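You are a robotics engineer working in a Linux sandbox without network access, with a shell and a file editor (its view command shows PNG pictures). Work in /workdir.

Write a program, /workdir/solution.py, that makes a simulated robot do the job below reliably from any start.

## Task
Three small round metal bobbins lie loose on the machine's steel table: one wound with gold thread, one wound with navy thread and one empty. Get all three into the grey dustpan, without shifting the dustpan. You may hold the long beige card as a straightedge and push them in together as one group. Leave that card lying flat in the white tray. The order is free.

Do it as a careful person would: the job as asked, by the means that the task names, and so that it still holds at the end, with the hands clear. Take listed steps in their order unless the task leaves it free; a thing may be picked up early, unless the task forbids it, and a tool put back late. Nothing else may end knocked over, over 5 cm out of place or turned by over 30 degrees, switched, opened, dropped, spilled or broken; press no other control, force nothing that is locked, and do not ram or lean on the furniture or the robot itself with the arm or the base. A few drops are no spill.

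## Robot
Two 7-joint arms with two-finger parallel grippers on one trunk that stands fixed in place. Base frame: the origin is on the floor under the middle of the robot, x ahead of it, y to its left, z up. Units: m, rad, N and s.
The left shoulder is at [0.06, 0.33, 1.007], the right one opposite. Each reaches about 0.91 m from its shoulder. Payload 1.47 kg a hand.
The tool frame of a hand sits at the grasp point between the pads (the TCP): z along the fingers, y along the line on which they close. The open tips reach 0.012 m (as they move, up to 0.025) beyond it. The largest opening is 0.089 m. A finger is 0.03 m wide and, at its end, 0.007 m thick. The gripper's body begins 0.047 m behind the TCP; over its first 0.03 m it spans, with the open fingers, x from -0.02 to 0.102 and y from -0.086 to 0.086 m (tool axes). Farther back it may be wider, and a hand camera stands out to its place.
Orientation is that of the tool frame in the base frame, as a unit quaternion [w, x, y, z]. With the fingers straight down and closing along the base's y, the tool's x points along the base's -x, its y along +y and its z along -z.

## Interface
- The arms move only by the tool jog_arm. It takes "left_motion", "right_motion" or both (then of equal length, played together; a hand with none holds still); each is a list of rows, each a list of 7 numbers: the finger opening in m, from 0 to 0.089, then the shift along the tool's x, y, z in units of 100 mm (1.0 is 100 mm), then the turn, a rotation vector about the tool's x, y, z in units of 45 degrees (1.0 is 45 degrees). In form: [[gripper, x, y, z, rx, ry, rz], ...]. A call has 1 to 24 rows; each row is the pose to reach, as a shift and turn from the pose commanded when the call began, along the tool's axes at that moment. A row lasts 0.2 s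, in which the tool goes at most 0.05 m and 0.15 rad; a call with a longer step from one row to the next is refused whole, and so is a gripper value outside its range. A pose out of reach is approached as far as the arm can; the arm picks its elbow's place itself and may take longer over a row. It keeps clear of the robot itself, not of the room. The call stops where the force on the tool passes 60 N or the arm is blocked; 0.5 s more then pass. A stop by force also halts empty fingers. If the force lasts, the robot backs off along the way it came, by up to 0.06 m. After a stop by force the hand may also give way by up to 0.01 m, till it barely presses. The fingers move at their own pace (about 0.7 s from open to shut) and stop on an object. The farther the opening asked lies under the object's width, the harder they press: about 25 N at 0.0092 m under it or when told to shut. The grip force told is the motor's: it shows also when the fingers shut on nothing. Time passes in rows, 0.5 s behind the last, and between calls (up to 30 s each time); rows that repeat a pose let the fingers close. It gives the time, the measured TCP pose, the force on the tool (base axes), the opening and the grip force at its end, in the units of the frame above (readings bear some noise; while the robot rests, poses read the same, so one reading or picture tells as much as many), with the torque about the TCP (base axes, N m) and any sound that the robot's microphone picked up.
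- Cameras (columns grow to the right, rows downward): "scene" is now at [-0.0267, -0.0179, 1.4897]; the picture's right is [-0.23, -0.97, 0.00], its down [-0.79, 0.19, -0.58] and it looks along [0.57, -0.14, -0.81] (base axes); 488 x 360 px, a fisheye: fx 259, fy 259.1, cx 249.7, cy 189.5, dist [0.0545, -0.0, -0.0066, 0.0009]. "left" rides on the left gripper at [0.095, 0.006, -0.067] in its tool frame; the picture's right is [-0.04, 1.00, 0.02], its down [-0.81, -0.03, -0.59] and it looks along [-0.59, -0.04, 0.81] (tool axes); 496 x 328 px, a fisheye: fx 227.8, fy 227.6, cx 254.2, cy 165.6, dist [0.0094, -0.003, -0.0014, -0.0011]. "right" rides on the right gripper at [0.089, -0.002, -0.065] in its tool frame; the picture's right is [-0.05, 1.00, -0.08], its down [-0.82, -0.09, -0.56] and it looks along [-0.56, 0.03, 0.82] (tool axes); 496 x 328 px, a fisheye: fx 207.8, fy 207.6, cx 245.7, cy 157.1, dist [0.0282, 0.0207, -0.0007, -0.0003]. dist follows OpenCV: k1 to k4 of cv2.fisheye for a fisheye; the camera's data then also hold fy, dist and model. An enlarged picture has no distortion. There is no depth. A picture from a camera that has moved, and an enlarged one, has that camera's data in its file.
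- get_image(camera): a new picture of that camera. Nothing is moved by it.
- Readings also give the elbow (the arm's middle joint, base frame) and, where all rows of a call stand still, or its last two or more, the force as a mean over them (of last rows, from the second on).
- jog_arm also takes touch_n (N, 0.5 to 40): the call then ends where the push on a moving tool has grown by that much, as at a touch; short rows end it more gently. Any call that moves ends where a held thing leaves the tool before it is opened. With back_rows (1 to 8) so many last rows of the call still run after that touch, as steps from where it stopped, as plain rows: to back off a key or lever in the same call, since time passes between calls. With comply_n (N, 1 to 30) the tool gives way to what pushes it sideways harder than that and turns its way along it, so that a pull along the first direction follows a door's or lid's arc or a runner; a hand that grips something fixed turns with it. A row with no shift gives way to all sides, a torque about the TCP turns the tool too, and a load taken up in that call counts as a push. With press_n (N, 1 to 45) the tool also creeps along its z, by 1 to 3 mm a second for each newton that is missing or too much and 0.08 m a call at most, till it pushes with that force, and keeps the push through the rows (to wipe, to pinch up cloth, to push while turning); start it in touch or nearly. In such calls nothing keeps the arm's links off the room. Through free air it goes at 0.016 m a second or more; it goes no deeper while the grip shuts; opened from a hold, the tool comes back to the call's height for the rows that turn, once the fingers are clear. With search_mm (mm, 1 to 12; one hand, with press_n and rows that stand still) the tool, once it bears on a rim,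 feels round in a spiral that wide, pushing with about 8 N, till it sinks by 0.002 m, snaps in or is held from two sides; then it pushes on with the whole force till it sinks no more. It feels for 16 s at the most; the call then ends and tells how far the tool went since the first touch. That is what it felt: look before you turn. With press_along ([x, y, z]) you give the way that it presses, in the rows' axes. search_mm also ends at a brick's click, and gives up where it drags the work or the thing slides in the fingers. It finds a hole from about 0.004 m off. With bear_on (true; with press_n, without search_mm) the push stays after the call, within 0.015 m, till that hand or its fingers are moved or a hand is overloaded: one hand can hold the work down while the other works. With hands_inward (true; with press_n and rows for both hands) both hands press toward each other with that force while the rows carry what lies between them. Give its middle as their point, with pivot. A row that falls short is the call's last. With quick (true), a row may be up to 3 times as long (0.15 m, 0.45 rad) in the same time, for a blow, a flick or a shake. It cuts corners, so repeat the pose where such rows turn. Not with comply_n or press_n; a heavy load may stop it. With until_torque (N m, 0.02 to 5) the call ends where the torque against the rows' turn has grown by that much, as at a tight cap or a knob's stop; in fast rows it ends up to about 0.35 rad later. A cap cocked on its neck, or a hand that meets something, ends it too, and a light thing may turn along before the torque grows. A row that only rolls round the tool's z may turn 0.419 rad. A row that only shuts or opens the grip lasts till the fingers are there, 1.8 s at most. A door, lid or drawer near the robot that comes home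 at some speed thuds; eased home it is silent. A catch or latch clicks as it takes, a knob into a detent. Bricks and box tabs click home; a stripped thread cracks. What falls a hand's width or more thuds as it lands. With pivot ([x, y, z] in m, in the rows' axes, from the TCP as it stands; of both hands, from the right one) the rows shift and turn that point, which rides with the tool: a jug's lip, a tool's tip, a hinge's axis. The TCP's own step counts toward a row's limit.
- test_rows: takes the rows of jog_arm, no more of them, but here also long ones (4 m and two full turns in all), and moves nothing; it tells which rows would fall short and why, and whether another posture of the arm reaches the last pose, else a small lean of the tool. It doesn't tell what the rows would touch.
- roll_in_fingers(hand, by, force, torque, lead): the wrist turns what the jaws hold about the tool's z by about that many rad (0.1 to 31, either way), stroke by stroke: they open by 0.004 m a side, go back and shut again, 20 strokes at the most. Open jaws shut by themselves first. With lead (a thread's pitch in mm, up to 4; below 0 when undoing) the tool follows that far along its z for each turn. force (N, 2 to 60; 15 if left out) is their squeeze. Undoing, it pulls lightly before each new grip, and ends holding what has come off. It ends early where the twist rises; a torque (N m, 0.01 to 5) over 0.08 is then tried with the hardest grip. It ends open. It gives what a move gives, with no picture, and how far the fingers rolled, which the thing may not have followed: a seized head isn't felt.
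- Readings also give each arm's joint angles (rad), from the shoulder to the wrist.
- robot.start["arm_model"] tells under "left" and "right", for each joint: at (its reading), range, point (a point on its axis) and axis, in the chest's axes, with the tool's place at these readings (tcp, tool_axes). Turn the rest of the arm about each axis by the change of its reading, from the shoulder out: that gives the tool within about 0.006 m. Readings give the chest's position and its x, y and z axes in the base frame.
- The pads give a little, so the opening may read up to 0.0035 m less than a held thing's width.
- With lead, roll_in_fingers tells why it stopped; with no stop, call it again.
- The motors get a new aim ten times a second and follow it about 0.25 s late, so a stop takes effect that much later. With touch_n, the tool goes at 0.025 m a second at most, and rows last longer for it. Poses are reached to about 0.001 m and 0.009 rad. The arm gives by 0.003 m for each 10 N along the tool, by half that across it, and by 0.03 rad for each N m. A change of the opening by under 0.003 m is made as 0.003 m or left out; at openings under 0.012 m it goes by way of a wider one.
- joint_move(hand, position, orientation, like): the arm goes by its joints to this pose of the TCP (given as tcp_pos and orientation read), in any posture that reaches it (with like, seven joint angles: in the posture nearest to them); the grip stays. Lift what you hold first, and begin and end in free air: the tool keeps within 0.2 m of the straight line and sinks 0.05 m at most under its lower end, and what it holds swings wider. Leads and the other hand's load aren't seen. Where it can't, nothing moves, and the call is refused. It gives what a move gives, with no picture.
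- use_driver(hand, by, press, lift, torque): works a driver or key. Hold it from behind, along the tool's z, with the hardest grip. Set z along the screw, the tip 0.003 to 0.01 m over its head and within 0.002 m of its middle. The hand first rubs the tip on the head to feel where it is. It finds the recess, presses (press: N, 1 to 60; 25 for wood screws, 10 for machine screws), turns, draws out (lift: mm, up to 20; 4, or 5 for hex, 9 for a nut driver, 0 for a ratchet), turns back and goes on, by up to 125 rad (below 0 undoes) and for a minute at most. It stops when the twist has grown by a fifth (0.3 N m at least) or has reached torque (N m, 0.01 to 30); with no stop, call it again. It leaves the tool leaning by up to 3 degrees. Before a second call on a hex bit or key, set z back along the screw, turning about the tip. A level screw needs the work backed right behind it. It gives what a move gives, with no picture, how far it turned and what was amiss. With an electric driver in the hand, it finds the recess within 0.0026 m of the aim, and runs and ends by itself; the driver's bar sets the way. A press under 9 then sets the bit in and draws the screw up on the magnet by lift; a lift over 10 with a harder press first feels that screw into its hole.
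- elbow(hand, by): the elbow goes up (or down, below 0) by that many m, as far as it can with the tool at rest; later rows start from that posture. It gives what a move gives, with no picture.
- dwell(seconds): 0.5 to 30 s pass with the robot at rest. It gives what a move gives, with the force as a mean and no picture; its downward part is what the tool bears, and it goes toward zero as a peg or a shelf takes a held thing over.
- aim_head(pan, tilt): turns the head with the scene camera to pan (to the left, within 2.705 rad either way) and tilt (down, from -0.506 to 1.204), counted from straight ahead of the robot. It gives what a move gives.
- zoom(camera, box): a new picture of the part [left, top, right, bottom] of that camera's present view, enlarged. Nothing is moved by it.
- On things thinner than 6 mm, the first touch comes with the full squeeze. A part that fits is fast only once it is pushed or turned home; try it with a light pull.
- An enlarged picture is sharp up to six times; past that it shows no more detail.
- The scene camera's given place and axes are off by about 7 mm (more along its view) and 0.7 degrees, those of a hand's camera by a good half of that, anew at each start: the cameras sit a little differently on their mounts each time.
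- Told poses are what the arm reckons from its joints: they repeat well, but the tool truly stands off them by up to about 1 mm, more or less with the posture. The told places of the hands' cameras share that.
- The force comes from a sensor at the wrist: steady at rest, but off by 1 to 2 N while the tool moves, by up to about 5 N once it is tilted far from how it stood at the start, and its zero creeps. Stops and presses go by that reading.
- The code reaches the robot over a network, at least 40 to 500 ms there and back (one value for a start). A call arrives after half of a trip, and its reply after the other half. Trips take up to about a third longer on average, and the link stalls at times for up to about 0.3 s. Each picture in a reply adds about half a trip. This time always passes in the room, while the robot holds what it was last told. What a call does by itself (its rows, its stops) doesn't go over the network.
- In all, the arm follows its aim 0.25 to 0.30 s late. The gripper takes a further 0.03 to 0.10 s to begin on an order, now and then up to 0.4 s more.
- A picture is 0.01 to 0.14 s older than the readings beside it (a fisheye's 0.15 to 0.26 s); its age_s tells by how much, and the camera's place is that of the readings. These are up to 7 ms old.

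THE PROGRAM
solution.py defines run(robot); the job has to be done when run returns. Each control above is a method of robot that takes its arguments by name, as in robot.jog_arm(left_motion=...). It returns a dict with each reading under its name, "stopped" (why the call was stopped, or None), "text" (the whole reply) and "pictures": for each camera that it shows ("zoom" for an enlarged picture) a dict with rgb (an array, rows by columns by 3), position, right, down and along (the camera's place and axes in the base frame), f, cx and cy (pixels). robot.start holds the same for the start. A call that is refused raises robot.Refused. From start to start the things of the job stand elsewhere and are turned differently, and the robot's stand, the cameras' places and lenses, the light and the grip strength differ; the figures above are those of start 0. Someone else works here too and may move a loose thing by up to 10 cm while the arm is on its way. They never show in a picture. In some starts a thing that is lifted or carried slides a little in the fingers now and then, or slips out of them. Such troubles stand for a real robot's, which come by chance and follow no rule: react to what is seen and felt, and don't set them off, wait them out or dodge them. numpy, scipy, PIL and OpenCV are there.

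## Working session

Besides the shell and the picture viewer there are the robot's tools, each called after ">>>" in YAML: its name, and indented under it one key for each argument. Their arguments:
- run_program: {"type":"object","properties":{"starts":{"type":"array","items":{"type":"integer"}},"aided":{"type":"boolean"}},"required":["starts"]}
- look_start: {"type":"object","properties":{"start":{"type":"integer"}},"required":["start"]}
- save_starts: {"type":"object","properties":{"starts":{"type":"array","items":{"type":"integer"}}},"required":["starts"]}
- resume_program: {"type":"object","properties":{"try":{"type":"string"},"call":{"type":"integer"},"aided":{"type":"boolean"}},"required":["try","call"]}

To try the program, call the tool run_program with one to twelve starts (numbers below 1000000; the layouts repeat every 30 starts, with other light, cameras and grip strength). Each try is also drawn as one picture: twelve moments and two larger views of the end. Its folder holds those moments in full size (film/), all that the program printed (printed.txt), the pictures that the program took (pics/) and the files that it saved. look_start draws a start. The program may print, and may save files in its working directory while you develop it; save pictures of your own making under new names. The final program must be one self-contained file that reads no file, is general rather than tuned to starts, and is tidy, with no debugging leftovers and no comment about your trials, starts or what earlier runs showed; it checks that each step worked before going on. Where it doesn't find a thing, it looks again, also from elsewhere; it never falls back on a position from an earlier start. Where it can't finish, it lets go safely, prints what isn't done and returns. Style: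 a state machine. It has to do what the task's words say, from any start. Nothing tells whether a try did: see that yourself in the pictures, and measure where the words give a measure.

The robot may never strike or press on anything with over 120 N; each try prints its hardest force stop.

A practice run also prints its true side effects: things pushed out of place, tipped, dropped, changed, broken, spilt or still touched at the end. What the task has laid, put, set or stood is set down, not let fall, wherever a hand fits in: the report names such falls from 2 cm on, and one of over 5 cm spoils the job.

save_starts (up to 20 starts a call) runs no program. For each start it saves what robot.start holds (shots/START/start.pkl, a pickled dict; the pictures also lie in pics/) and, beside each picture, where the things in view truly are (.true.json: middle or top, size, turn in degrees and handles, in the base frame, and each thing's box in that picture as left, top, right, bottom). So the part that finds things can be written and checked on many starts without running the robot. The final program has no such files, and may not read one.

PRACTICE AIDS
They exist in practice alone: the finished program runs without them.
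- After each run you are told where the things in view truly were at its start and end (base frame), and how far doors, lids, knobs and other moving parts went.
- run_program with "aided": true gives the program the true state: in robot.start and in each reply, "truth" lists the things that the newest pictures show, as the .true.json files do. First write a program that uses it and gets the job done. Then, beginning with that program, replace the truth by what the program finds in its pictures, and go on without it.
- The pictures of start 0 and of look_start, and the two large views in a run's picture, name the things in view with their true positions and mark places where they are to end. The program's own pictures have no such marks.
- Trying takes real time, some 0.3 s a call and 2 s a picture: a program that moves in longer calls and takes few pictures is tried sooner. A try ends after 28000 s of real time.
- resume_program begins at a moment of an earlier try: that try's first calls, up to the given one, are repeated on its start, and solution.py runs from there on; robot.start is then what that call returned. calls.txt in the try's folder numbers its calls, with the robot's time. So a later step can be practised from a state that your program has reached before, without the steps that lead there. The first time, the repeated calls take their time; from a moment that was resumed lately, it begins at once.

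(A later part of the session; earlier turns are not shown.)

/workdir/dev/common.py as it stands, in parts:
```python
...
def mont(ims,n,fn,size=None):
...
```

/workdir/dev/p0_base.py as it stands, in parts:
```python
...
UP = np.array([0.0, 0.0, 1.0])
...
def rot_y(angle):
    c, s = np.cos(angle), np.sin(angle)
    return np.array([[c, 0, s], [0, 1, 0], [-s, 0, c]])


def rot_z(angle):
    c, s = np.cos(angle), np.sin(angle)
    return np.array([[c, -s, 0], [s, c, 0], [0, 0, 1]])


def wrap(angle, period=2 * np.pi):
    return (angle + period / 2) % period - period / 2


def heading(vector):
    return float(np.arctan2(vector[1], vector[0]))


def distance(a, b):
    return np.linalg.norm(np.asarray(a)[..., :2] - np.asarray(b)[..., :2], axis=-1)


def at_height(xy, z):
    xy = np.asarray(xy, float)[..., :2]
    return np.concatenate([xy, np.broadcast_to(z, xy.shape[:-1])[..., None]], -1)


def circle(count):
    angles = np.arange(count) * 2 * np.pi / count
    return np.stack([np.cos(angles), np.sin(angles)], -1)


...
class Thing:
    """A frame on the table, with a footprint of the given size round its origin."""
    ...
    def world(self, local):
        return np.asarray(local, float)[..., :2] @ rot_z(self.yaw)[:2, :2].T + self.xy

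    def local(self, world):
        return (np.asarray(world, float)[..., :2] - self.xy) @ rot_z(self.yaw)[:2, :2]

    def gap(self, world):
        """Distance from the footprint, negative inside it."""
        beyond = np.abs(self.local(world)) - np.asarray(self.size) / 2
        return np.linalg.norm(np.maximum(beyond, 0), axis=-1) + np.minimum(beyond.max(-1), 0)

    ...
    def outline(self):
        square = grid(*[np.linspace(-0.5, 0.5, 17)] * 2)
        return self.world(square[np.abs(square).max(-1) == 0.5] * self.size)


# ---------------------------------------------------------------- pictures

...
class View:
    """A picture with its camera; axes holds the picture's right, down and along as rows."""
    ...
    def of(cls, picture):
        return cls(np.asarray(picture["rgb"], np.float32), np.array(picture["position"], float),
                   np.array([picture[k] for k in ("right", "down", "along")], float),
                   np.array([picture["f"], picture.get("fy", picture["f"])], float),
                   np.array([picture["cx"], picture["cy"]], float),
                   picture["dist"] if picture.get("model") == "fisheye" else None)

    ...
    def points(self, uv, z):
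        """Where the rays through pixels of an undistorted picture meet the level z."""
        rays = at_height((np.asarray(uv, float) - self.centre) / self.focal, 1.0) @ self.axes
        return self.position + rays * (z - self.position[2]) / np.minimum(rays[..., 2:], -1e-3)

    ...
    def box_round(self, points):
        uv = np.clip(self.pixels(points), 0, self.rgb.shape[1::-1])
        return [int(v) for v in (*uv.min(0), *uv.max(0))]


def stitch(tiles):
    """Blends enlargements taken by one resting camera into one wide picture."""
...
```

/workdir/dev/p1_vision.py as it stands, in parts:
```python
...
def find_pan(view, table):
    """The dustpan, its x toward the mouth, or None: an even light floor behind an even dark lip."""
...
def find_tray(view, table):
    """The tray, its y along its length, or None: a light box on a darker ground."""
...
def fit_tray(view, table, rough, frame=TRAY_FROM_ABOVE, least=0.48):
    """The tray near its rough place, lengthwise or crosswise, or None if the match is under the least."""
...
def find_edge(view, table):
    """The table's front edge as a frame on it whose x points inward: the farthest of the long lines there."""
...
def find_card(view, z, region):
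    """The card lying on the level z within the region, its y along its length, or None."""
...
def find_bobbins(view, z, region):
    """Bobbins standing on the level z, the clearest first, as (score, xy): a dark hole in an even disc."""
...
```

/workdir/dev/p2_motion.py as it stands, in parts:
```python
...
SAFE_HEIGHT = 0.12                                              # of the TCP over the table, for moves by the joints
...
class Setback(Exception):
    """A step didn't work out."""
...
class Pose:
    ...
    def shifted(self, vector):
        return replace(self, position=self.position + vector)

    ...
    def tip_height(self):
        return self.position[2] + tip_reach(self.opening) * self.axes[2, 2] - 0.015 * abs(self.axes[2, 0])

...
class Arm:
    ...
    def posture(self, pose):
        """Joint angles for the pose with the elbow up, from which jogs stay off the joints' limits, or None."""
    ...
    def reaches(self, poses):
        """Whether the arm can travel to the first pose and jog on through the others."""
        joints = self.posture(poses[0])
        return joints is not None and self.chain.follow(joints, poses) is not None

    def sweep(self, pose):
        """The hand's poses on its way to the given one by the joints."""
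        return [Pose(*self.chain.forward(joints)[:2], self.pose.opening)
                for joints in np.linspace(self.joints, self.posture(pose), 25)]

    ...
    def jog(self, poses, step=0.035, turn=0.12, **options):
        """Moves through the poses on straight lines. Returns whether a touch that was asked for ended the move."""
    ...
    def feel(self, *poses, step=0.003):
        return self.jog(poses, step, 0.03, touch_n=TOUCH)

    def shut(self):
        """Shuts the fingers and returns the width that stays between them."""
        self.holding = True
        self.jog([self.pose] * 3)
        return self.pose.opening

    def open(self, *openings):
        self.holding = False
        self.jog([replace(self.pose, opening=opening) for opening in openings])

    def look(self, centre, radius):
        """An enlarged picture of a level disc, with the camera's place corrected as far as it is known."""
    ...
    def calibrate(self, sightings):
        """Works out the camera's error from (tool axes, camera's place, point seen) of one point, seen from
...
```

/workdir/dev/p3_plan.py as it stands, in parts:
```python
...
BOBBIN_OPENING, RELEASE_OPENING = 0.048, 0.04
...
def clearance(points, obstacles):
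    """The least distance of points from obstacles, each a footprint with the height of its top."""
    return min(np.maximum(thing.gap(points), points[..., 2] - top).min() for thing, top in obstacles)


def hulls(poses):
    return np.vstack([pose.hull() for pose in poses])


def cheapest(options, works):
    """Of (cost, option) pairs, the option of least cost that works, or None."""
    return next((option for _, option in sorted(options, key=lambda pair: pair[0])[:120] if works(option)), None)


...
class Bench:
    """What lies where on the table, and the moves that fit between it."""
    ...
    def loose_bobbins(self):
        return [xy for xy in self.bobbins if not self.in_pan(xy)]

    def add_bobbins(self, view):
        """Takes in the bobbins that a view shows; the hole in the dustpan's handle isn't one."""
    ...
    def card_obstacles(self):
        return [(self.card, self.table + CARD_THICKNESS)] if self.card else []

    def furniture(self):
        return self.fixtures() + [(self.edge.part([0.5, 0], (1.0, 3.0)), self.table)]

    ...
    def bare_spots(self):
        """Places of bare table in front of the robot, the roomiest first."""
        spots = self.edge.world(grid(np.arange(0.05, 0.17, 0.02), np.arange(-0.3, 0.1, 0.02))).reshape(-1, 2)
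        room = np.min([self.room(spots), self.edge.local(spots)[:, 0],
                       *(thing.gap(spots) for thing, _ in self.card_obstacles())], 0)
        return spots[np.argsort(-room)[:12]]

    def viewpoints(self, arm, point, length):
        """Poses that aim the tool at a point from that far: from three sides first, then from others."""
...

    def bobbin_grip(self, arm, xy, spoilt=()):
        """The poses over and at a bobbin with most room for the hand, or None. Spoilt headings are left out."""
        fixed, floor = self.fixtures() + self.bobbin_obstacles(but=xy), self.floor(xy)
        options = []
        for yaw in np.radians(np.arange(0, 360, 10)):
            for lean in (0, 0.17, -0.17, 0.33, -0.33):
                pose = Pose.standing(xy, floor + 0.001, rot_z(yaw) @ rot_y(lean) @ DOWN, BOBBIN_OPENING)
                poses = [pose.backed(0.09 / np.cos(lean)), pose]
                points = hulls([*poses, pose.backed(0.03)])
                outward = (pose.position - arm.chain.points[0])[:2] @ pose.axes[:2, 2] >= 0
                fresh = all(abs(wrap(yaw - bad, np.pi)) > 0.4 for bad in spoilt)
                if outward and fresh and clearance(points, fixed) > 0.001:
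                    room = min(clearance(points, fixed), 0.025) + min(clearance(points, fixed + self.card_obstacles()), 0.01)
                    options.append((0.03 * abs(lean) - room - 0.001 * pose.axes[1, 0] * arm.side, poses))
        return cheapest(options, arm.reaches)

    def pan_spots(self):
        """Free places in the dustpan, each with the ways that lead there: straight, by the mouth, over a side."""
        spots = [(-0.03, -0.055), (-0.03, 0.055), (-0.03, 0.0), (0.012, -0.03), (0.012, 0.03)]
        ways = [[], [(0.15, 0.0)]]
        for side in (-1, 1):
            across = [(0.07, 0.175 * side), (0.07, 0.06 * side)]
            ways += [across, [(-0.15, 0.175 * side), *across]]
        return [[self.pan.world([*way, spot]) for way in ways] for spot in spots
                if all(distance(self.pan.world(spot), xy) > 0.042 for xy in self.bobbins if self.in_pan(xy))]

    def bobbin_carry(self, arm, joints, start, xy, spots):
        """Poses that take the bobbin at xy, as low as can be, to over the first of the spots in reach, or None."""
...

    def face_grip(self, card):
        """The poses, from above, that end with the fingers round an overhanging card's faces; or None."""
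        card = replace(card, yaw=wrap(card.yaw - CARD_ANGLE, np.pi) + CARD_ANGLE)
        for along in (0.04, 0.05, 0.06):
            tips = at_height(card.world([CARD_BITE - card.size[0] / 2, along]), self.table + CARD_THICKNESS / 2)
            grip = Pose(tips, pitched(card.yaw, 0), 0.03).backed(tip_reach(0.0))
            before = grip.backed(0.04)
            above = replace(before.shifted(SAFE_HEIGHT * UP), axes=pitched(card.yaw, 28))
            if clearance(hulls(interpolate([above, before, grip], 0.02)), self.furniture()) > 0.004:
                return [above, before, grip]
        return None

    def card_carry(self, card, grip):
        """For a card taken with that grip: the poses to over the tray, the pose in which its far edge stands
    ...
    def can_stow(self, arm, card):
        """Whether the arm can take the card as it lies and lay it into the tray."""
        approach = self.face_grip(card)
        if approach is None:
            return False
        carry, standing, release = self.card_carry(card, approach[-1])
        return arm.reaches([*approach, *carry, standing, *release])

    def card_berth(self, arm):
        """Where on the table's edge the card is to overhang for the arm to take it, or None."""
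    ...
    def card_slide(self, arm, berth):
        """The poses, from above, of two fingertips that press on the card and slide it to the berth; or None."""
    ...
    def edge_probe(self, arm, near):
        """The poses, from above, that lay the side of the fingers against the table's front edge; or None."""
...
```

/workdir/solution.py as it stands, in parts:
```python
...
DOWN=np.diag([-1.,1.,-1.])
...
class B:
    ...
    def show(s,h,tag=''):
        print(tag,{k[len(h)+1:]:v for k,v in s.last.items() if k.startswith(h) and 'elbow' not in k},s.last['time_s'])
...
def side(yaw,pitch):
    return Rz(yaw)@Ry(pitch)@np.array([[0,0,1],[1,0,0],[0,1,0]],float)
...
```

```bash
cd /workdir/dev && python3 - <<'E'
s=open('p3_plan.py').read()
s=s.replace('''    def bobbin_grip(self, arm, xy, spoilt=()):
        """The poses over and at a bobbin with most room for the hand, or None. Spoilt headings are left out."""''','''    def bobbin_grip(self, arm, xy, margin, spoilt):
        """The poses over and at a bobbin with most room for the hand, or None. Spoilt headings are left out."""''')
s=s.replace('''                if outward and fresh and clearance(points, fixed) > 0.001:
                    room = min(clearance(points, fixed), 0.025) + min(clearance(points, fixed + self.card_obstacles()), 0.01)
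''','''                room = clearance(points, fixed) if outward and fresh else -1.0
                if room > margin:
                    room = min(room, 0.025) + min(room, clearance(points, self.card_obstacles()), 0.01)
''')
s=s.replace("return min(np.maximum(thing.gap(points), points[..., 2] - top).min() for thing, top in obstacles)","return min((np.maximum(thing.gap(points), points[..., 2] - top).min() for thing, top in obstacles), default=1.0)")
s=s.replace("ways += [across, [(-0.15, 0.175 * side), *across]]","ways += [across, [(-0.15, 0.175 * side), *across], [(-0.16, 0.075 * side)]]").replace("straight, by the mouth, over a side.","straight, by the mouth, over a wall.")
s=s.replace('''    def face_grip(''','''    def bobbin_job(self, arms, xy, spoilt):
        """The arm for a bobbin, its grip and the spots to carry it to: in the dustpan, or else for the left arm
        on the table where the right one reaches it. None if neither arm can."""
        relay = [[spot[None]] for spot in self.bare_spots() if distance(spot, arms["right"].chain.points[0]) < 0.64]
        for margin in (0.008, -0.002):
            for arm, spots in ((arms["right"], self.pan_spots()), (arms["left"], relay)):
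                grip = self.bobbin_grip(arm, xy, margin, spoilt)
                if grip and self.bobbin_carry(arm, arm.posture(grip[-1]), grip[-1], xy, spots):
                    return arm, grip, spots
        return None

    def face_grip(''')
open('p3_plan.py','w').write(s)
E
cat > p4_job.py <<'E'
from p3_plan import *
#CUT

# ---------------------------------------------------------------- the job

TABLE_GUESS = 0.92                                          # serves only till a finger has felt the table
HEAD_AIMS = [(-0.05, 0.81), (0.12, 0.86), (-0.2, 0.76)]
SETBACKS_ALLOWED = 10                                       # for the bobbins, and again for the card
STEPS_ALLOWED = 120


class State(Enum):
    SURVEY = auto()
    GAUGE_TABLE = auto()
    SEARCH = auto()
    PICK_BOBBIN = auto()
    PLACE_BOBBIN = auto()
    SLIDE_CARD = auto()
    TAKE_CARD = auto()
    LAY_CARD = auto()
    CHECK_CARD = auto()
    LET_GO = auto()
    END = auto()


class Job:
    """The state machine: each state is the method of its name, and returns the next state."""

    def __init__(self, robot):
        self.robot = robot
        self.arms = {hand: Arm(robot, hand) for hand in ("right", "left")}
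        self.left = self.arms["left"]
        self.bench = self.panorama = None
        self.table = None                   # its height, as felt
        self.edge_point = None              # a point of its front edge, as felt
        self.scene_shift = np.zeros(3)      # brings the head camera in line with the hand cameras
        self.landmark = None                # a thing's place, by a hand camera, that the head camera saw elsewhere
        self.aim = 0
        self.spoilt = []                    # places and headings at which a grip on a bobbin has failed
        self.load = None                    # what the picking state hands on to the placing state
        self.part = "bobbins"
        self.setbacks = {"bobbins": 0, "card": 0}
        self.card_stowed = False

    def run(self):
        state = State.SURVEY
        for step in range(STEPS_ALLOWED):
            if state is State.END:
                break
            if DEBUG: print(f'\n{state.name} @{max(a.reading["time_s"] for a in self.arms.values())}', end=' ')
            try:
                state = getattr(self, state.name.lower())()
            except Setback as setback:
                print(f"{state.name}: {setback}")
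                self.setbacks[self.part] += 1
                state = State.LET_GO if sum(self.setbacks.values()) <= 2 * SETBACKS_ALLOWED else State.END
        self.finish()

    def finish(self):
        try:
            self.let_go()
            self.clear_hands()
        except Setback as setback:
            print(f"The hands may not be clear: {setback}")
        stowed = len(self.bench.bobbins) - len(self.bench.loose_bobbins()) if self.bench else 0
        if stowed < 3:
            print(f"Not done: only {stowed} of the 3 bobbins were seen in the dustpan.")
        if not self.card_stowed:
            print("Not done: the card wasn't seen lying flat in the tray.")
        if stowed == 3 and self.card_stowed:
            print("Done: the three bobbins are in the dustpan and the card lies flat in the tray.")

    # ---- moving and looking

    def travel(self, arm, pose):
        """Takes a hand to a pose in free air, by way of its rest if the direct way isn't clear."""
        for other in self.arms.values():
            if other is not arm:
                self.park(other)
        self.rise(arm)
        if clearance(hulls(arm.sweep(pose)), self.bench.furniture()) < 0:
            self.park(arm)
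        arm.travel(pose)

    def rise(self, arm):
        height = (self.table or TABLE_GUESS) + SAFE_HEIGHT
        if arm.pose.position[2] < height - 0.015:
            backed = arm.pose.backed(0.045)
            arm.jog([backed, backed.at_height(max(height, backed.position[2]))], step=0.025)

    def park(self, arm):
        if distance(arm.pose.position, arm.rest.position) > 0.02:
            self.rise(arm)
            arm.travel(arm.rest)

    def clear_hands(self):
        for arm in self.arms.values():
            self.park(arm)

    def take_panorama(self):
        pan, tilt = HEAD_AIMS[self.aim % len(HEAD_AIMS)]
        self.robot.aim_head(pan=pan, tilt=tilt)
        wide = View.of(self.robot.get_image(camera="scene")["pictures"]["scene"])
        boxes = [wide.box_round(wide.position + at_height([middle, 0] + 0.25 * circle(4), 1.0) @ wide.axes)
                 for middle in (-0.645, -0.215, 0.215, 0.645)]
        return stitch([View.of(self.robot.zoom(camera="scene", box=box)["pictures"]["zoom"]) for box in boxes])

    def read_panorama(self):
        view, table = replace(self.panorama, position=self.panorama.position + self.scene_shift), self.table or TABLE_GUESS
        bench = Bench(table, find_edge(view, table), find_pan(view, table), find_tray(view, table))
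        if not (bench.edge and bench.pan and bench.tray):
            self.aim += 1
            raise Setback("the head camera doesn't show the table's edge, the dustpan and the tray")
        bench.card = find_card(view, table, bench.region())
        bench.add_bobbins(view)
        if self.landmark is not None:
            errors = [self.landmark - xy for xy in (*bench.bobbins, *(card.xy for card, _ in bench.card_obstacles()))]
            error = min(errors, key=np.linalg.norm, default=np.ones(2))
            if np.linalg.norm(error) < 0.04:
                self.align(bench, error)
            self.landmark = None
        self.bench = self.align(bench, np.zeros(2))

    def align(self, bench, error):
        """Shifts all that the head camera saw by its error, but keeps the table's edge where it was felt."""
        self.scene_shift[:2] += error
        bench.bobbins = tuple(xy + error for xy in bench.bobbins)
        for thing in filter(None, (bench.edge, bench.pan, bench.tray, bench.card)):
            thing.xy = thing.xy + error
        if self.edge_point is not None:
            bench.edge.xy = bench.edge.world([bench.edge.local(self.edge_point)[0], 0])
        return bench

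    def agrees(self, seen, expected):
        """Whether a hand camera sees a thing where it is expected. If not, the next survey settles why."""
        if DEBUG: print('agree', ((seen-expected)*1000).round(1), end=' ')
        if distance(seen, expected) > 0.01:
            self.landmark = seen
            return False
        self.align(self.bench, seen - expected)
        return True

    def study(self, arm, point, length, radius, find, first=()):
        """The thing that find(view) makes out from close by near a point, or None. The first time, a hand looks
        from three sides, which tells its camera's error."""
        calibrated, sightings, misses = arm.camera_error is not None, [], 0
        for pose in [*(first if calibrated else ()), *self.bench.viewpoints(arm, point, length)]:
            self.travel(arm, pose)
            view = arm.look(point, radius)
            thing = find(view)
            if thing and calibrated:
                return thing
            if thing:
                sightings.append((arm.pose.axes, view.position, at_height(thing.xy, point[2])))
            if len(sightings) == 3:
                return replace(thing, xy=arm.calibrate(sightings))
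            misses += not thing
            if misses > 1 + len(sightings):
                break
        return None

    def study_bobbin(self, arm, xy, first=()):
        floor = self.bench.floor(xy)

        def find(view):
            seen = [place for score, place in find_bobbins(view, floor, Thing(xy, 0.0, (0.09, 0.09))) if score > 4.5]
            return Thing(min(seen, key=lambda place: distance(place, xy))) if seen else None

        bobbin = self.study(arm, at_height(xy, floor + BOBBIN_HEIGHT), 0.11, 0.07, find, first)
        if bobbin is None:
            raise Setback("the bobbin isn't where it was seen")
        return bobbin.xy

    def study_card(self, arm):
        table, region = self.table, Thing(self.bench.card.xy, 0.0, (0.32, 0.32))
        card = self.study(arm, at_height(region.xy, table + CARD_THICKNESS / 2), 0.17, 0.14,
                          lambda view: find_card(view, table, region))
        if card is None:
            raise Setback("the card isn't where it was seen")
        return card

    def study_tray(self):
        """Measures the tray from above, and returns the view."""
        tray = self.bench.tray
        middle = at_height(tray.xy, self.table + TRAY_FLOOR)
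        for turn in (0, 0.7, -0.7):
            axes = rot_z(wrap(tray.yaw + 0.7, np.pi) - 0.7 + np.pi + turn) @ rot_y(0.2) @ DOWN
            pose = Pose(middle, axes, self.left.pose.opening).backed(0.22)
            if self.left.reaches([pose]):
                self.travel(self.left, pose)
                view = self.left.look(middle + TRAY_HEIGHT * UP, 0.17)
                seen = fit_tray(view, self.table, tray)
                if seen:
                    self.bench.tray = seen
                    return view
        raise Setback("the tray isn't where it was seen")

    # ---- states

    def survey(self):
        self.clear_hands()
        self.panorama = self.take_panorama()
        self.read_panorama()
        return self.next_step() if self.table else State.GAUGE_TABLE

    def next_step(self):
        bench = self.bench
        if self.setbacks["bobbins"] < SETBACKS_ALLOWED and (bench.loose_bobbins() or len(bench.bobbins) < 3):
            self.part = "bobbins"
            return State.PICK_BOBBIN if bench.loose_bobbins() else State.SEARCH
        if self.setbacks["card"] < SETBACKS_ALLOWED:
            self.part = "card"
            on_table = bench.card and bench.tray.gap(bench.card.outline()).min() > -0.012
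            return State.SLIDE_CARD if on_table else State.CHECK_CARD
        return State.END

    def gauge_table(self):
        arm = self.arms["right"]
        options = [[Pose.standing(spot, TABLE_GUESS + height, rot_z(-np.pi / 2) @ DOWN, 0.02)
                    for height in (0.1, 0.035, -0.04)] for spot in self.bench.bare_spots()]
        poses = cheapest(enumerate(options), arm.reaches)
        if poses is None:
            raise Setback("no bare spot of the table is in reach")
        self.travel(arm, poses[0])
        arm.jog([poses[0]] * 2 + [poses[1]])
        if not arm.feel(poses[2]):
            raise Setback("the fingers didn't meet the table")
        self.table = arm.pose.tip_height()
        if DEBUG: print('table', round(self.table,4), end=' ')
        self.rise(arm)
        self.read_panorama()
        return self.next_step()

    def search(self):
        """Looks over the table with the hands for what the head camera doesn't show."""
        bench = self.bench
        self.aim += 1
        stations = [bench.pan.xy, *bench.edge.world([(0.13, y) for y in (-0.5, -0.3, -0.1, 0.08, 0.26)])]
        for xy in stations:
            arm, point = self.arms["left" if xy[1] > 0 else "right"], at_height(xy, self.table)
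            for pose in bench.viewpoints(arm, point, 0.2)[:1]:
                self.travel(arm, pose)
                view = arm.look(point, 0.17)
                bench.card = bench.card or find_card(view, self.table, bench.region())
                bench.add_bobbins(view)
            if bench.card if self.part == "card" else bench.loose_bobbins() or len(bench.bobbins) == 3:
                return self.next_step()
        self.setbacks[self.part] += 2
        raise Setback("the card isn't to be seen" if self.part == "card" else "a bobbin isn't to be seen")

    def pick_bobbin(self):
        bench = self.bench
        for xy in sorted(bench.loose_bobbins(), key=lambda place: distance(place, bench.pan.xy)):
            job = bench.bobbin_job(self.arms, xy, [yaw for place, yaw in self.spoilt if distance(place, xy) < 0.008])
            if job:
                break
        else:
            self.spoilt.clear()
            raise Setback("no hand gets at the bobbin")
        arm, (above, grip), spots = job
        if arm.camera_error is None:
            return State.PICK_BOBBIN if self.agrees(self.study_bobbin(arm, xy), xy) else State.SURVEY
        seen = self.study_bobbin(arm, xy, [above])
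        if not self.agrees(seen, xy):
            return State.SURVEY
        if np.abs(arm.pose.axes - above.axes).max() > 0.05:
            self.travel(arm, above)
        grip = grip.shifted(at_height(seen - xy, 0.0))
        self.spoilt.append((seen, heading(grip.axes[:, 0])))
        arm.jog([above, grip.backed(0.045)], step=0.02)
        touched = arm.feel(grip, grip.shifted(-0.008 * UP))
        if DEBUG: print('tip', round((arm.pose.tip_height()-self.table)*1000,1), end=' ')
        if not touched or arm.pose.tip_height() > bench.floor(seen) + 0.0075:
            raise Setback("the fingers didn't get down beside the bobbin")
        arm.jog([grip.shifted((arm.pose.tip_height() - grip.tip_height() + 0.003) * UP)])
        if not 0.007 < arm.shut() < 0.032:
            raise Setback("the fingers didn't shut on the bobbin")
        if DEBUG: print('width', arm.pose.opening, arm.reading[arm.hand+'_ft_force'], end=' ')
        self.spoilt.pop()
        self.load = arm, seen, [[way + seen - xy for way in ways] for ways in spots]
        return State.PLACE_BOBBIN

    def place_bobbin(self):
        arm, xy, spots = self.load
        path = self.bench.bobbin_carry(arm, arm.joints, arm.pose, xy, spots)
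        if path is None:
            raise Setback("there is no free way to the dustpan")
        arm.jog([arm.pose.shifted(0.006 * UP), *path], step=0.026)
        if arm.pose.opening < 0.007:
            raise Setback("the bobbin has left the fingers")
        if not arm.feel(path[-1].shifted((self.table - 0.003 - path[-1].tip_height()) * UP)):
            raise Setback("the bobbin didn't come to rest on anything")
        if DEBUG: print('set', round((arm.pose.tip_height()-self.table)*1000,1), end=' ')
        arm.open(0.032, RELEASE_OPENING)
        return State.SURVEY

    def slide_card(self):
        bench = self.bench
        self.study_tray()
        berth = bench.card_berth(self.left)
        if berth and (self.edge_point is None or distance(self.edge_point, berth.xy) > 0.13):
            self.feel_edge(berth.xy)
            berth = bench.card_berth(self.left)
        if berth is None:
            raise Setback("there is no room for the card at the table's edge")
        arm = next((arm for arm in (self.left, self.arms["right"]) if bench.card_slide(arm, berth)), None)
        if arm is None:
            raise Setback("no hand can slide the card to the table's edge")
        tray, card = replace(bench.tray), self.study_card(arm)
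        if not self.agrees(card.xy, bench.card.xy):
            return State.SURVEY
        bench.tray, bench.card = tray, card
        poses = bench.card_slide(arm, berth)
        if poses is None:
            raise Setback("there is no free way for the card to the table's edge")
        self.travel(arm, poses[0])
        arm.jog([poses[0], poses[1].backed(0.045), poses[1].backed(0.012)], step=0.025)
        touched = arm.feel(poses[1].backed(-0.006))
        if DEBUG: print('tip', round((arm.pose.tip_height()-self.table)*1000,1), end=' ')
        if not touched or abs(arm.pose.tip_height() - self.table - CARD_THICKNESS) > 0.004:
            raise Setback("the fingers didn't come down on the card")
        poses = [pose.at_height(arm.pose.position[2]) for pose in poses[1:]]
        arm.jog(poses[:1] * 3 + poses, step=0.008, turn=0.06, press_n=7)
        arm.jog([poses[-1].backed(0.01)], step=0.004)
        bench.card = berth
        return State.TAKE_CARD

    def feel_edge(self, near):
        arm, edge = self.left, self.bench.edge
        poses = self.bench.edge_probe(arm, near)
        if poses is None:
            raise Setback("the table's edge is out of reach")
        above, outside, inside = poses
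        inward = rot_z(edge.yaw)[:, 0]
        self.travel(arm, above)
        arm.jog([above] * 2 + [outside.backed(0.025)], step=0.025)
        if arm.feel(outside, step=0.005) or not arm.feel(inside.shifted(0.02 * inward)):
            raise Setback("the table's edge isn't where it was seen")
        self.edge_point = (arm.pose.backed(-0.02).position + 0.015 * inward)[:2]
        if DEBUG: print('edge', (edge.local(self.edge_point)*1000).round(1), end=' ')
        self.align(self.bench, np.zeros(2))
        arm.jog([outside], step=0.015)

    def take_card(self):
        arm, bench = self.left, self.bench
        if arm.camera_error is None:
            self.study_card(arm)
        self.study_tray()
        card = bench.card = self.study_card(arm)
        if DEBUG: print('at', (bench.edge.local(card.xy)*1000).round(1), round(np.degrees(card.yaw-bench.edge.yaw),1), card, bench.tray, end=' ')
        if not bench.can_stow(arm, card):
            raise Setback("the card doesn't overhang the edge as it should")
        above, before, grip = bench.face_grip(card)
        self.travel(arm, above)
        arm.jog([above] * 2 + [before], step=0.025, turn=0.1)
        if arm.feel(grip, step=0.004):
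            raise Setback("the fingers met something on their way round the card")
        if not 0.001 < arm.shut() < 0.007:
            raise Setback("the fingers didn't shut on the card")
        self.load = card, grip
        return State.LAY_CARD

    def lay_card(self):
        arm = self.left
        carry, standing, release = self.bench.card_carry(*self.load)
        arm.jog(carry[:1], step=0.004)
        arm.jog(carry[1:], step=0.025, turn=0.1)
        if DEBUG: self.robot.get_image(camera='left')
        if arm.pose.opening < 0.001:
            raise Setback("the card has left the fingers")
        touched = arm.feel(standing.shifted(0.002 * UP), step=0.004)
        if DEBUG: print('down', touched, ((arm.pose.position-standing.position)*1000).round(1), end=' ')
        arm.open(0.013, 0.02, 0.027, 0.034, 0.041, 0.048, 0.055)
        arm.jog(release, step=0.005, turn=0.04)
        return State.SURVEY

    def check_card(self):
        bench = self.bench
        view = self.study_tray()
        card = find_card(view, self.table + TRAY_FLOOR, replace(bench.tray, size=(0.4, 0.4)))
        if card is None:
            bench.card = None
            return State.SEARCH
        if DEBUG: print('gap', bench.tray.gap(card.outline()).max().round(4), end=' ')
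        if bench.tray.gap(card.outline()).max() > 0.002 - TRAY_WALL:
            raise Setback("the card doesn't lie flat in the tray")
        self.card_stowed = True
        return State.END

    def let_go(self):
        """Sets down what a hand still holds."""
        for arm in self.arms.values():
            if arm.holding:
                if arm.pose.opening > 0.001:
                    arm.feel(arm.pose.at_height(self.table))
                arm.open(arm.pose.opening + 0.01, RELEASE_OPENING)
        return State.SURVEY


def run(robot):
    Job(robot).run()
#CUT
E
cat > build.py <<'E'
import sys,re
parts=[open('/workdir/dev/p0_base.py').read().rstrip('\n')+'\n']
for n in ('p1_vision','p2_motion','p3_plan','p4_job'):
    parts.append(open(f'/workdir/dev/{n}.py').read().split('#CUT\n')[1].strip('\n')+'\n')
s='\n\n'.join(parts)
s=''.join(l for l in s.splitlines(True) if '#DEV' not in l)
if 'debug' in sys.argv:
    s=''.join(l for l in s.splitlines(True) if not re.search(r"if DEBUG: print\('(pan|tray|card|edge', \[)",l))
    s+='\nDEBUG=True\nnp.set_printoptions(precision=4,suppress=True,linewidth=200)\n'
    for a in sys.argv[2:]: s+=open(a).read()
else: s=''.join(l for l in s.splitlines(True) if 'if DEBUG' not in l)
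open('/workdir/solution.py','w').write(s); print(len(s.splitlines()),'lines')
E
python3 build.py debug && cd .. && python3 -c "import solution"
```

```text
1256 lines
```

>>> run_program:
  starts: [60,64]

```text
start 60: the program ran to its end; ended at 356 s after 195 calls; force stops 0; side effects: none; picture: runs/008_start60/film.png
truly, at the start (base frame, m): full gold bobbin middle [0.704, -0.082, 0.927], turned 27.0 degrees; dustpan top [0.571, -0.294, 0.927], turned 88.0 degrees; empty bobbin middle [0.546, -0.088, 0.927], turned 70.0 degrees; full navy bobbin middle [0.612, -0.101, 0.927], turned 129.0 degrees; fly pattern middle [0.483, 0.026, 0.923], turned 2.0 degrees; issue tray top [0.492, 0.264, 0.925], turned -14.0 degrees; issue tray middle [0.492, 0.264, 0.942], turned -14.0 degrees; dustpan middle [0.57, -0.331, 0.954], turned 88.0 degrees
truly, at the end (base frame, m): full gold bobbin middle [0.577, -0.3, 0.931], turned -14.0 degrees; dustpan top [0.571, -0.294, 0.927], turned 88.0 degrees; empty bobbin middle [0.519, -0.298, 0.931], turned 66.0 degrees; full navy bobbin middle [0.631, -0.3, 0.931], turned 90.0 degrees; fly pattern middle [0.524, 0.206, 0.947], turned -8.0 degrees; issue tray top [0.492, 0.264, 0.925], turned -14.0 degrees
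truly, parts that move: second pocket setter folder slides from 0 (shut) to 100 (open) mm: -0 at the start, -0 to -0 on the way, -0 at the end; second pocket setter start button slides from 0 (shut) to 5 (open) mm: -0 at the start, -0 to -0 on the way, -0 at the end; second pocket setter emergency stop slides from 0 (shut) to 13 (open) mm: 0 at the start, 0 to 0 on the way, 0 at the end
7, -530) 
SLIDE_CARD @140.4 edge [-3.9 -0.1] calib left [480.7  25.6  -1.6   3.2  -0.8] [-0.2 -0.1  0.2 -0.2  0.   0.3]
agree [-4.3  3.6] tip 3.4 
TAKE_CARD @199.2 at [20.7 -5.2] 29.3 Thing(xy=array([ 0.4298, -0.0006]), yaw=np.float64(0.5618224936129375), size=array([0.0614, 0.1858])) Thing(xy=array([0.4912, 0.2627]), yaw=np.float64(-0.2362371808866497), size=array([0.2169, 0.2519])) 
LAY_CARD @217.0 LAY_CARD: stopped in row 22 (left hand): the held thing left the tool; the commanded pose is now the measured one

LET_GO @223.8 
SURVEY @225.5 (57, 525, -295) (47, 582, -297) (11, 636, -296) (6, 623, -526) (5, 548, 181) (4, 514, 186) 
CHECK_CARD @228.4 gap 0.038 CHECK_CARD: the card doesn't lie flat in the tray

LET_GO @237.9 
SURVEY @237.9 (58, 525, -295) (48, 582, -297) (11, 636, -296) (6, 623, -526) (5, 548, 181) (4, 514, 186) 
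CHECK_CARD @242.1 gap 0.0381 CHECK_CARD: the card doesn't lie flat in the tray

LET_GO @251.8 
SURVEY @251.8 (57, 525, -295) (49, 582, -297) (11, 636, -296) (6, 623, -526) (5, 548, 181) (5, 514, 186) 
CHECK_CARD @256.0 gap 0.038 CHECK_CARD: the card doesn't lie flat in the tray

LET_GO @265.4 
SURVEY @265.4 (55, 525, -295) (49, 582, -297) (11, 636, -296) (6, 623, -526) (5, 514, 186) (5, 548, 181) 
CHECK_CARD @269.7 gap 0.0376 CHECK_CARD: the card doesn't lie flat in the tray

LET_GO @279.2 
SURVEY @279.2 (57, 525, -295) (48, 582, -297) (11, 636, -296) (6, 623, -526) (5, 548, 181) (5, 514, 186) 
CHECK_CARD @283.4 gap 0.0385 CHECK_CARD: the card doesn't lie flat in the tray

LET_GO @292.8 
SURVEY @292.8 (56, 525, -295) (47, 582, -297) (11, 636, -296) (6, 623, -526) (6, 548, 181) (5, 514, 186) 
CHECK_CARD @297.0 gap 0.0385 CHECK_CARD: the card doesn't lie flat in the tray

LET_GO @306.5 
SURVEY @306.5 (56, 525, -295) (48, 582, -297) (11, 636, -296) (6, 623, -526) (5, 548, 181) (5, 514, 186) 
CHECK_CARD @310.7 gap 0.0381 CHECK_CARD: the card doesn't lie flat in the tray

LET_GO @320.2 
SURVEY @320.2 (55, 525, -295) (49, 582, -297) (11, 636, -296) (6, 623, -526) (5, 548, 181) (4, 514, 186) 
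CHECK_CARD @324.5 gap 0.0384 CHECK_CARD: the card doesn't lie flat in the tray

LET_GO @334.1 
SURVEY @334.1 (58, 525, -295) (48, 582, -297) (11, 636, -296) (6, 623, -526) (5, 548, 181) (4, 514, 186) 
CHECK_CARD @338.4 gap 0.038 CHECK_CARD: the card doesn't lie flat in the tray

LET_GO @348.0 
SURVEY @348.0 (56, 525, -295) (50, 582, -297) (11, 636, -296) (6, 623, -526) (5, 548, 181) (4, 514, 186) Not done: the card wasn't seen lying flat in the tray.

start 64: the program ran to its end; ended at 324 s after 139 calls; force stops 0; side effects: none; picture: runs/008_start64/film.png
truly, at the start (base frame, m): full gold bobbin middle [0.583, 0.158, 0.929], turned 69.0 degrees; dustpan top [0.465, -0.263, 0.929], turned -115.0 degrees; empty bobbin middle [0.635, 0.141, 0.929], turned -160.0 degrees; full navy bobbin middle [0.626, 0.091, 0.929], turned 77.0 degrees; fly pattern middle [0.463, 0.085, 0.925], turned 161.0 degrees; issue tray top [0.567, 0.315, 0.927], turned -6.0 degrees; dustpan middle [0.481, -0.229, 0.956], turned -115.0 degrees; issue tray middle [0.567, 0.315, 0.943], turned -6.0 degrees
truly, at the end (base frame, m): full gold bobbin middle [0.523, -0.278, 0.933], turned 69.0 degrees; dustpan top [0.466, -0.263, 0.929], turned -115.0 degrees; empty bobbin middle [0.474, -0.254, 0.933], turned -159.0 degrees; full navy bobbin middle [0.424, -0.229, 0.933], turned 71.0 degrees; fly pattern middle [0.606, 0.313, 0.929], turned 173.0 degrees; issue tray top [0.567, 0.316, 0.927], turned -6.0 degrees; second pocket setter start button middle [0.668, -0.711, 1.129], slid to -0.0 (shut 0.0, open 0.005)
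truly, parts that move: second pocket setter start button slides from 0 (shut) to 5 (open) mm: -0 at the start, -0 to -0 on the way, -0 at the end; second pocket setter folder slides from 0 (shut) to 100 (open) mm: -0 at the start, -0 to -0 on the way, -0 at the end

SURVEY @0.0 (40, 585, 161) (38, 629, 95) (38, 638, 145) (8, 604, -91) (5, 548, -209) 
GAUGE_TABLE @6.6 table 0.9247 (41, 580, 160) (40, 632, 144) (38, 623, 94) (8, 599, -90) (5, 543, -208) 
PICK_BOBBIN @25.4 calib right [625.5  91.   -0.9   3.1  -0.6] [ 0.2 -0.1  0.   0.2 -0.2 -0.1]
agree [ 1.6 -3.9] 
PICK_BOBBIN @41.0 agree [ 0.1 -0.6] tip 0.2 width 0.0251 [0.6, 0.0, 0.4] 
PLACE_BOBBIN @58.8 set 9.1 
SURVEY @68.2 (43, 634, 139) (42, 431, -230) (41, 582, 155) (9, 601, -94) (5, 545, -212) 
PICK_BOBBIN @76.0 agree [0.6 1.5] tip 32.1 PICK_BOBBIN: the fingers didn't get down beside the bobbin

LET_GO @93.2 
SURVEY @93.2 (43, 635, 141) (41, 583, 156) (41, 431, -229) (8, 601, -93) 
PICK_BOBBIN @97.8 agree [-0.7 -0. ] tip 26.0 PICK_BOBBIN: the fingers didn't get down beside the bobbin

LET_GO @115.2 
SURVEY @115.2 (42, 582, 156) (40, 431, -229) (40, 634, 141) (7, 601, -93) 
PICK_BOBBIN @121.6 agree [ 0.9 -0.3] tip -0.1 width 0.0248 [0.3, 0.2, 0.1] 
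PLACE_BOBBIN @145.9 set 13.1 
SURVEY @156.9 (43, 432, -229) (41, 635, 140) (23, 532, -277) (8, 602, -93) (4, 535, -205) 
PICK_BOBBIN @164.3 agree [-0.3 -0.9] tip 0.1 width 0.0257 [0.3, 0.0, 0.5] 
PLACE_BOBBIN @188.6 set 13.3 
SURVEY @200.2 (42, 432, -230) (38, 482, -254) (23, 531, -278) (8, 602, -94) (4, 534, -206) 
SLIDE_CARD @207.6 edge [ -2.4 110. ] calib left [464.4  86.8   2.2  -1.9   0.8] [-0.1 -0.   0.1 -0.1  0.1  0.1]
agree [-2.5  2.7] tip 3.4 
TAKE_CARD @267.1 at [21.1 67.1] 27.0 Thing(xy=array([0.4314, 0.0669]), yaw=np.float64(0.3596031885168618), size=array([0.0668, 0.1871])) Thing(xy=array([0.5681, 0.3169]), yaw=np.float64(-0.1103850290784012), size=array([0.2092, 0.2428])) 
LAY_CARD @287.6 down False [ 0.3 -0.2  2. ] 
SURVEY @306.6 (43, 429, -227) (38, 480, -251) (22, 529, -275) (8, 599, -91) (4, 532, -204) 
CHECK_CARD @311.8 gap -0.0269 Done: the three bobbins are in the dustpan and the card lies flat in the tray.
```

View /workdir/runs/008_start60/film.png

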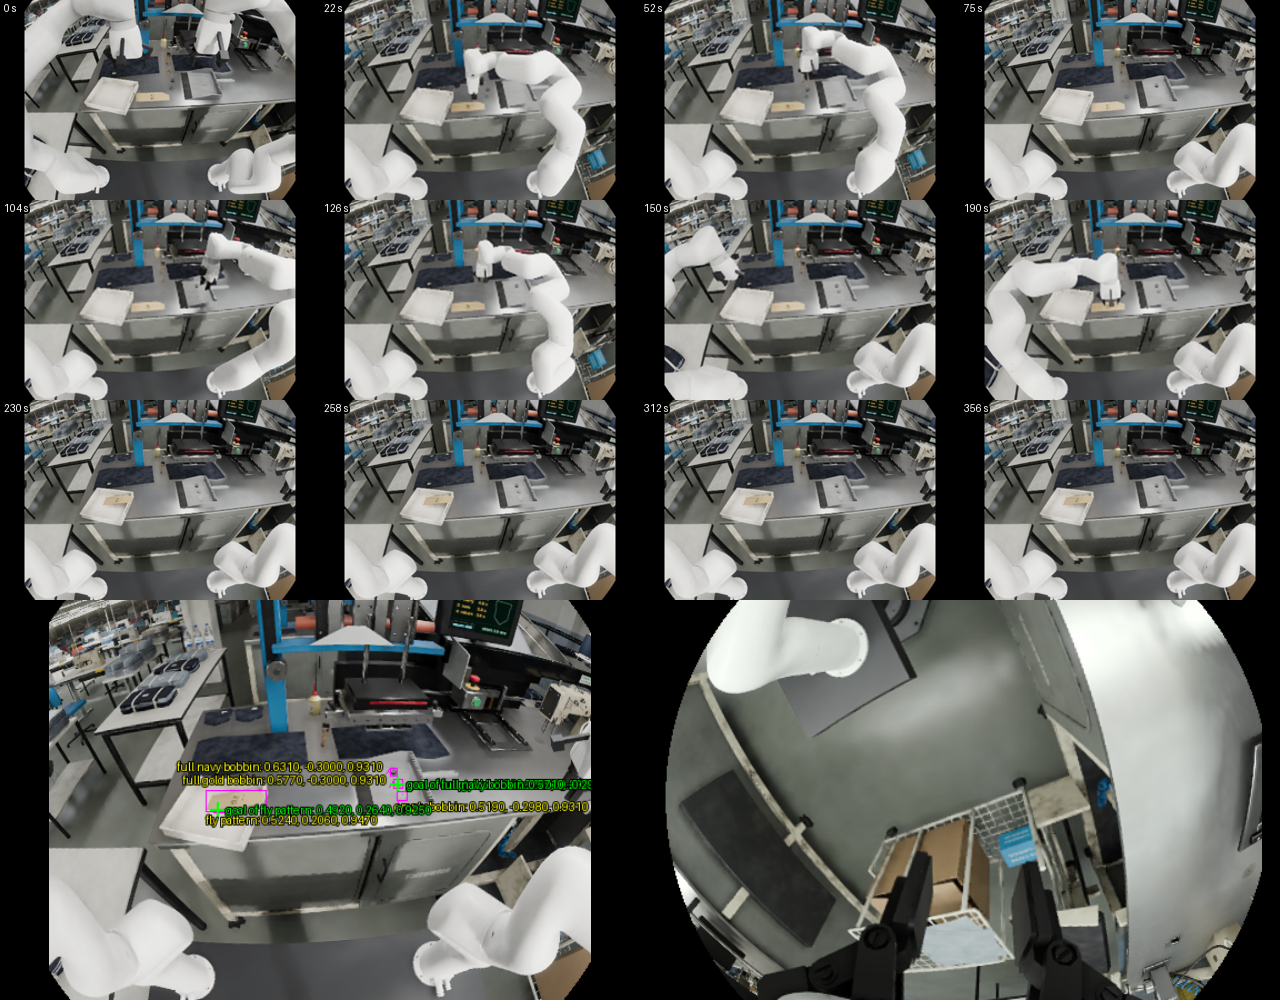

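```bash
cd /workdir; head -24 runs/008_start60/printed.txt | cut -c1-250; ls runs/008_start60/pics | grep png | tr '\n' ' '; ls runs/008_start64/pics | grep png | tr '\n' ' '; awk '{printf "%s:%s:%s ",$1,$2,substr($4,1,5)}' runs/008_start64/calls.txt
```

```text
SURVEY @0.0 (47, 537, -82) (42, 691, -75) (15, 602, -94) (5, 616, -526) 
GAUGE_TABLE @5.9 table 0.9231 (46, 534, -82) (44, 687, -75) (15, 599, -94) (6, 612, -523) 
PICK_BOBBIN @23.7 calib right [ 612.2 -100.2   -1.9   -1.4   -0.9] [ 0.1 -0.1  0.   0.1 -0.1 -0. ]
agree [12.9 -5.9] 
SURVEY @38.7 (46, 534, -82) (41, 687, -75) (15, 599, -94) (6, 612, -523) 
PICK_BOBBIN @41.9 agree [-0.1 -0.1] tip 0.2 width 0.0257 [-0.1, -0.5, -0.4] 
PLACE_BOBBIN @62.1 set 5.0 
SURVEY @69.6 (44, 700, -81) (43, 547, -88) (12, 638, -299) (5, 625, -529) 
PICK_BOBBIN @73.5 agree [-1.   0.2] tip 0.3 width 0.0257 [-0.4, -0.3, 0.4] 
PLACE_BOBBIN @95.1 set 4.7 
SURVEY @102.2 (54, 526, -297) (40, 699, -81) (12, 637, -298) (5, 624, -529) 
PICK_BOBBIN @108.6 agree [ 3.  -1.3] tip -0.1 width 0.0252 [0.0, -0.4, 0.2] 
PLACE_BOBBIN @129.0 set 11.5 
SURVEY @136.4 (55, 529, -299) (46, 587, -301) (12, 640, -300) (5, 627, -530) 
SLIDE_CARD @140.4 edge [-3.9 -0.1] calib left [480.7  25.6  -1.6   3.2  -0.8] [-0.2 -0.1  0.2 -0.2  0.   0.3]
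agree [-4.3  3.6] tip 3.4 
TAKE_CARD @199.2 at [20.7 -5.2] 29.3 Thing(xy=array([ 0.4298, -0.0006]), yaw=np.float64(0.5618224936129375), size=array([0.0614, 0.1858])) Thing(xy=array([0.4912, 0.2627]), yaw=np.float64(-0.2362371808866497), size=array([0.2169, 0.2519])) 
LAY_CARD @217.0 LAY_CARD: stopped in row 22 (left hand): the held thing left the tool; the commanded pose is now the measured one

LET_GO @223.8 
SURVEY @225.5 (57, 525, -295) (47, 582, -297) (11, 636, -296) (6, 623, -526) (5, 548, 181) (4, 514, 186) 
CHECK_CARD @228.4 gap 0.038 CHECK_CARD: the card doesn't lie flat in the tray

000_left.png 000_right.png 000_scene.png 005_scene.png 006_zoom.png 007_zoom.png 008_zoom.png 009_zoom.png 018_zoom.png 020_zoom.png 023_zoom.png 026_scene.png 027_zoom.png 028_zoom.png 029_zoom.png 030_zoom.png 033_zoom.png 047_scene.png 048_zoom.png 049_zoom.png 050_zoom.png 051_zoom.png 054_zoom.png 069_scene.png 070_zoom.png 071_zoom.png 072_zoom.png 073_zoom.png 076_zoom.png 089_scene.png 090_zoom.png 091_zoom.png 092_zoom.png 093_zoom.png 096_zoom.png 106_zoom.png 108_zoom.png 111_zoom.png 121_zoom.png 123_zoom.png 135_scene.png 136_zoom.png 137_zoom.png 138_zoom.png 139_zoom.png 141_zoom.png 145_scene.png 146_zoom.png 147_zoom.png 148_zoom.png 149_zoom.png 151_zoom.png 155_scene.png 156_zoom.png 157_zoom.png 158_zoom.png 159_zoom.png 161_zoom.png 164_scene.png 165_zoom.png 166_zoom.png 167_zoom.png 168_zoom.png 170_zoom.png 173_scene.png 174_zoom.png 175_zoom.png 176_zoom.png 177_zoom.png 179_zoom.png 182_scene.png 183_zoom.png 184_zoom.png 185_zoom.png 186_zoom.png 188_zoom.png 191_scene.png 192_zoom.png 193_zoom.png 194_zoom.png 195_zoom.png 197_zoom.png 200_scene.png 201_zoom.png 202_zoom.png 203_zoom.png 204_zoom.png 206_zoom.png 209_scene.png 210_zoom.png 211_zoom.png 212_zoom.png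 213_zoom.png 215_zoom.png 218_scene.png 219_zoom.png 220_zoom.png 221_zoom.png 222_zoom.png 000_left.png 000_right.png 000_scene.png 005_scene.png 006_zoom.png 007_zoom.png 008_zoom.png 009_zoom.png 018_zoom.png 020_zoom.png 023_zoom.png 026_zoom.png 041_scene.png 042_zoom.png 043_zoom.png 044_zoom.png 045_zoom.png 048_zoom.png 056_scene.png 057_zoom.png 058_zoom.png 059_zoom.png 060_zoom.png 063_zoom.png 070_scene.png 071_zoom.png 072_zoom.png 073_zoom.png 074_zoom.png 077_zoom.png 092_scene.png 093_zoom.png 094_zoom.png 095_zoom.png 096_zoom.png 099_zoom.png 112_scene.png 113_zoom.png 114_zoom.png 115_zoom.png 116_zoom.png 118_zoom.png 128_zoom.png 130_zoom.png 132_zoom.png 142_zoom.png 144_zoom.png 152_left.png 160_scene.png 161_zoom.png 162_zoom.png 163_zoom.png 164_zoom.png 166_zoom.png 1:2.8:joint 2:6.6:joint 3:8.1:aim_h 4:8.6:get_i 5:9.2:zoom 6:9.9:zoom 7:10.6:zoom 8:11.2:zoom 9:17.3:joint 10:19.9:jog_a 11:23.4:jog_a 12:25.4:jog_a 13:30.2:joint 14:30.6:zoom 15:34.4:joint 16:34.9:zoom 17:41.0:joint 18:41.4:zoom 19:48.5:joint 20:48.9:zoom 21:50.9:jog_a 22:55.6:jog_a 23:56.8:jog_a 24:58.8:jog_a 25:64.5:jog_a 26:66.3:jog_a 27:68.2:jog_a 28:70.1:jog_a 29:76.0:joint 30:77.4:aim_h 31:77.8:get_i 32:78.5:zoom 33:79.1:zoom 34:79.8:zoom 35:80.4:zoom 36:87.5:joint 37:87.9:zoom 38:90.7:jog_a 39:93.2:jog_a 40:94.8:jog_a 41:97.8:joint 42:99.2:aim_h 43:99.7:get_i 44:100.3:zoom 45:101.0:zoom 46:101.7:zoom 47:102.3:zoom 48:110.0:joint 49:110.5:zoom 50:112.5:jog_a 51:115.2:jog_a 52:117.0:jog_a 53:121.6:joint 54:123.1:aim_h 55:123.5:get_i 56:124.2:zoom 57:124.9:zoom 58:125.5:zoom 59:126.2:zoom 60:135.4:joint 61:135.9:zoom 62:138.1:jog_a 63:142.7:jog_a 64:143.9:jog_a 65:145.9:jog_a 66:152.0:jog_a 67:153.4:jog_a 68:155.1:jog_a 69:156.9:jog_a 70:158.7:jog_a 71:164.3:joint 72:165.8:aim_h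 73:166.2:get_i 74:166.8:zoom 75:167.5:zoom 76:168.2:zoom 77:168.9:zoom 78:178.0:joint 79:178.5:zoom 80:180.7:jog_a 81:185.3:jog_a 82:186.6:jog_a 83:188.6:jog_a 84:194.3:jog_a 85:198.5:jog_a 86:200.2:jog_a 87:202.0:jog_a 88:207.6:joint 89:209.1:aim_h 90:209.5:get_i 91:210.2:zoom 92:210.8:zoom 93:211.5:zoom 94:212.2:zoom 95:216.5:joint 96:217.0:zoom 97:219.9:joint 98:222.1:jog_a 99:224.1:jog_a 100:227.4:jog_a 101:228.8:jog_a 102:231.8:jog_a 103:236.0:joint 104:236.4:zoom 105:240.2:joint 106:240.7:zoom 107:246.8:joint 108:247.2:zoom 109:255.3:joint 110:257.6:jog_a 111:259.6:jog_a 112:265.5:jog_a 113:267.1:jog_a 114:268.9:jog_a 115:272.4:joint 116:272.8:zoom 117:276.2:joint 118:276.6:zoom 119:280.1:joint 120:282.5:jog_a 121:285.6:jog_a 122:287.6:jog_a 123:289.2:jog_a 124:295.0:jog_a 125:295.5:get_i 126:299.9:jog_a 127:303.7:jog_a 128:306.6:jog_a 129:308.4:jog_a 130:311.8:joint 131:313.4:aim_h 132:313.9:get_i 133:314.5:zoom 134:315.1:zoom 135:315.8:zoom 136:316.5:zoom 137:320.9:joint 138:321.4:zoom 139:324.2:joint 
```

```bash
cd /workdir/dev && cat > m.py <<'E'
import sys,glob; from common import *
ims=[]
for a in sys.argv[3:]:
    r,ns=a.split(':')
    for n in ns.split(','):
        ims.append(cv2.imread(glob.glob(f'/workdir/runs/{r}*/pics/{int(n):03d}_*.png')[0])[...,::-1])
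mont(ims,int(sys.argv[1]),'/workdir/dev/a.png',float(sys.argv[2]))
E
python3 m.py 4 0.9 008_start64:48,63,77,99,144,152,166 008_start60:141
```

```text
(no output)
```

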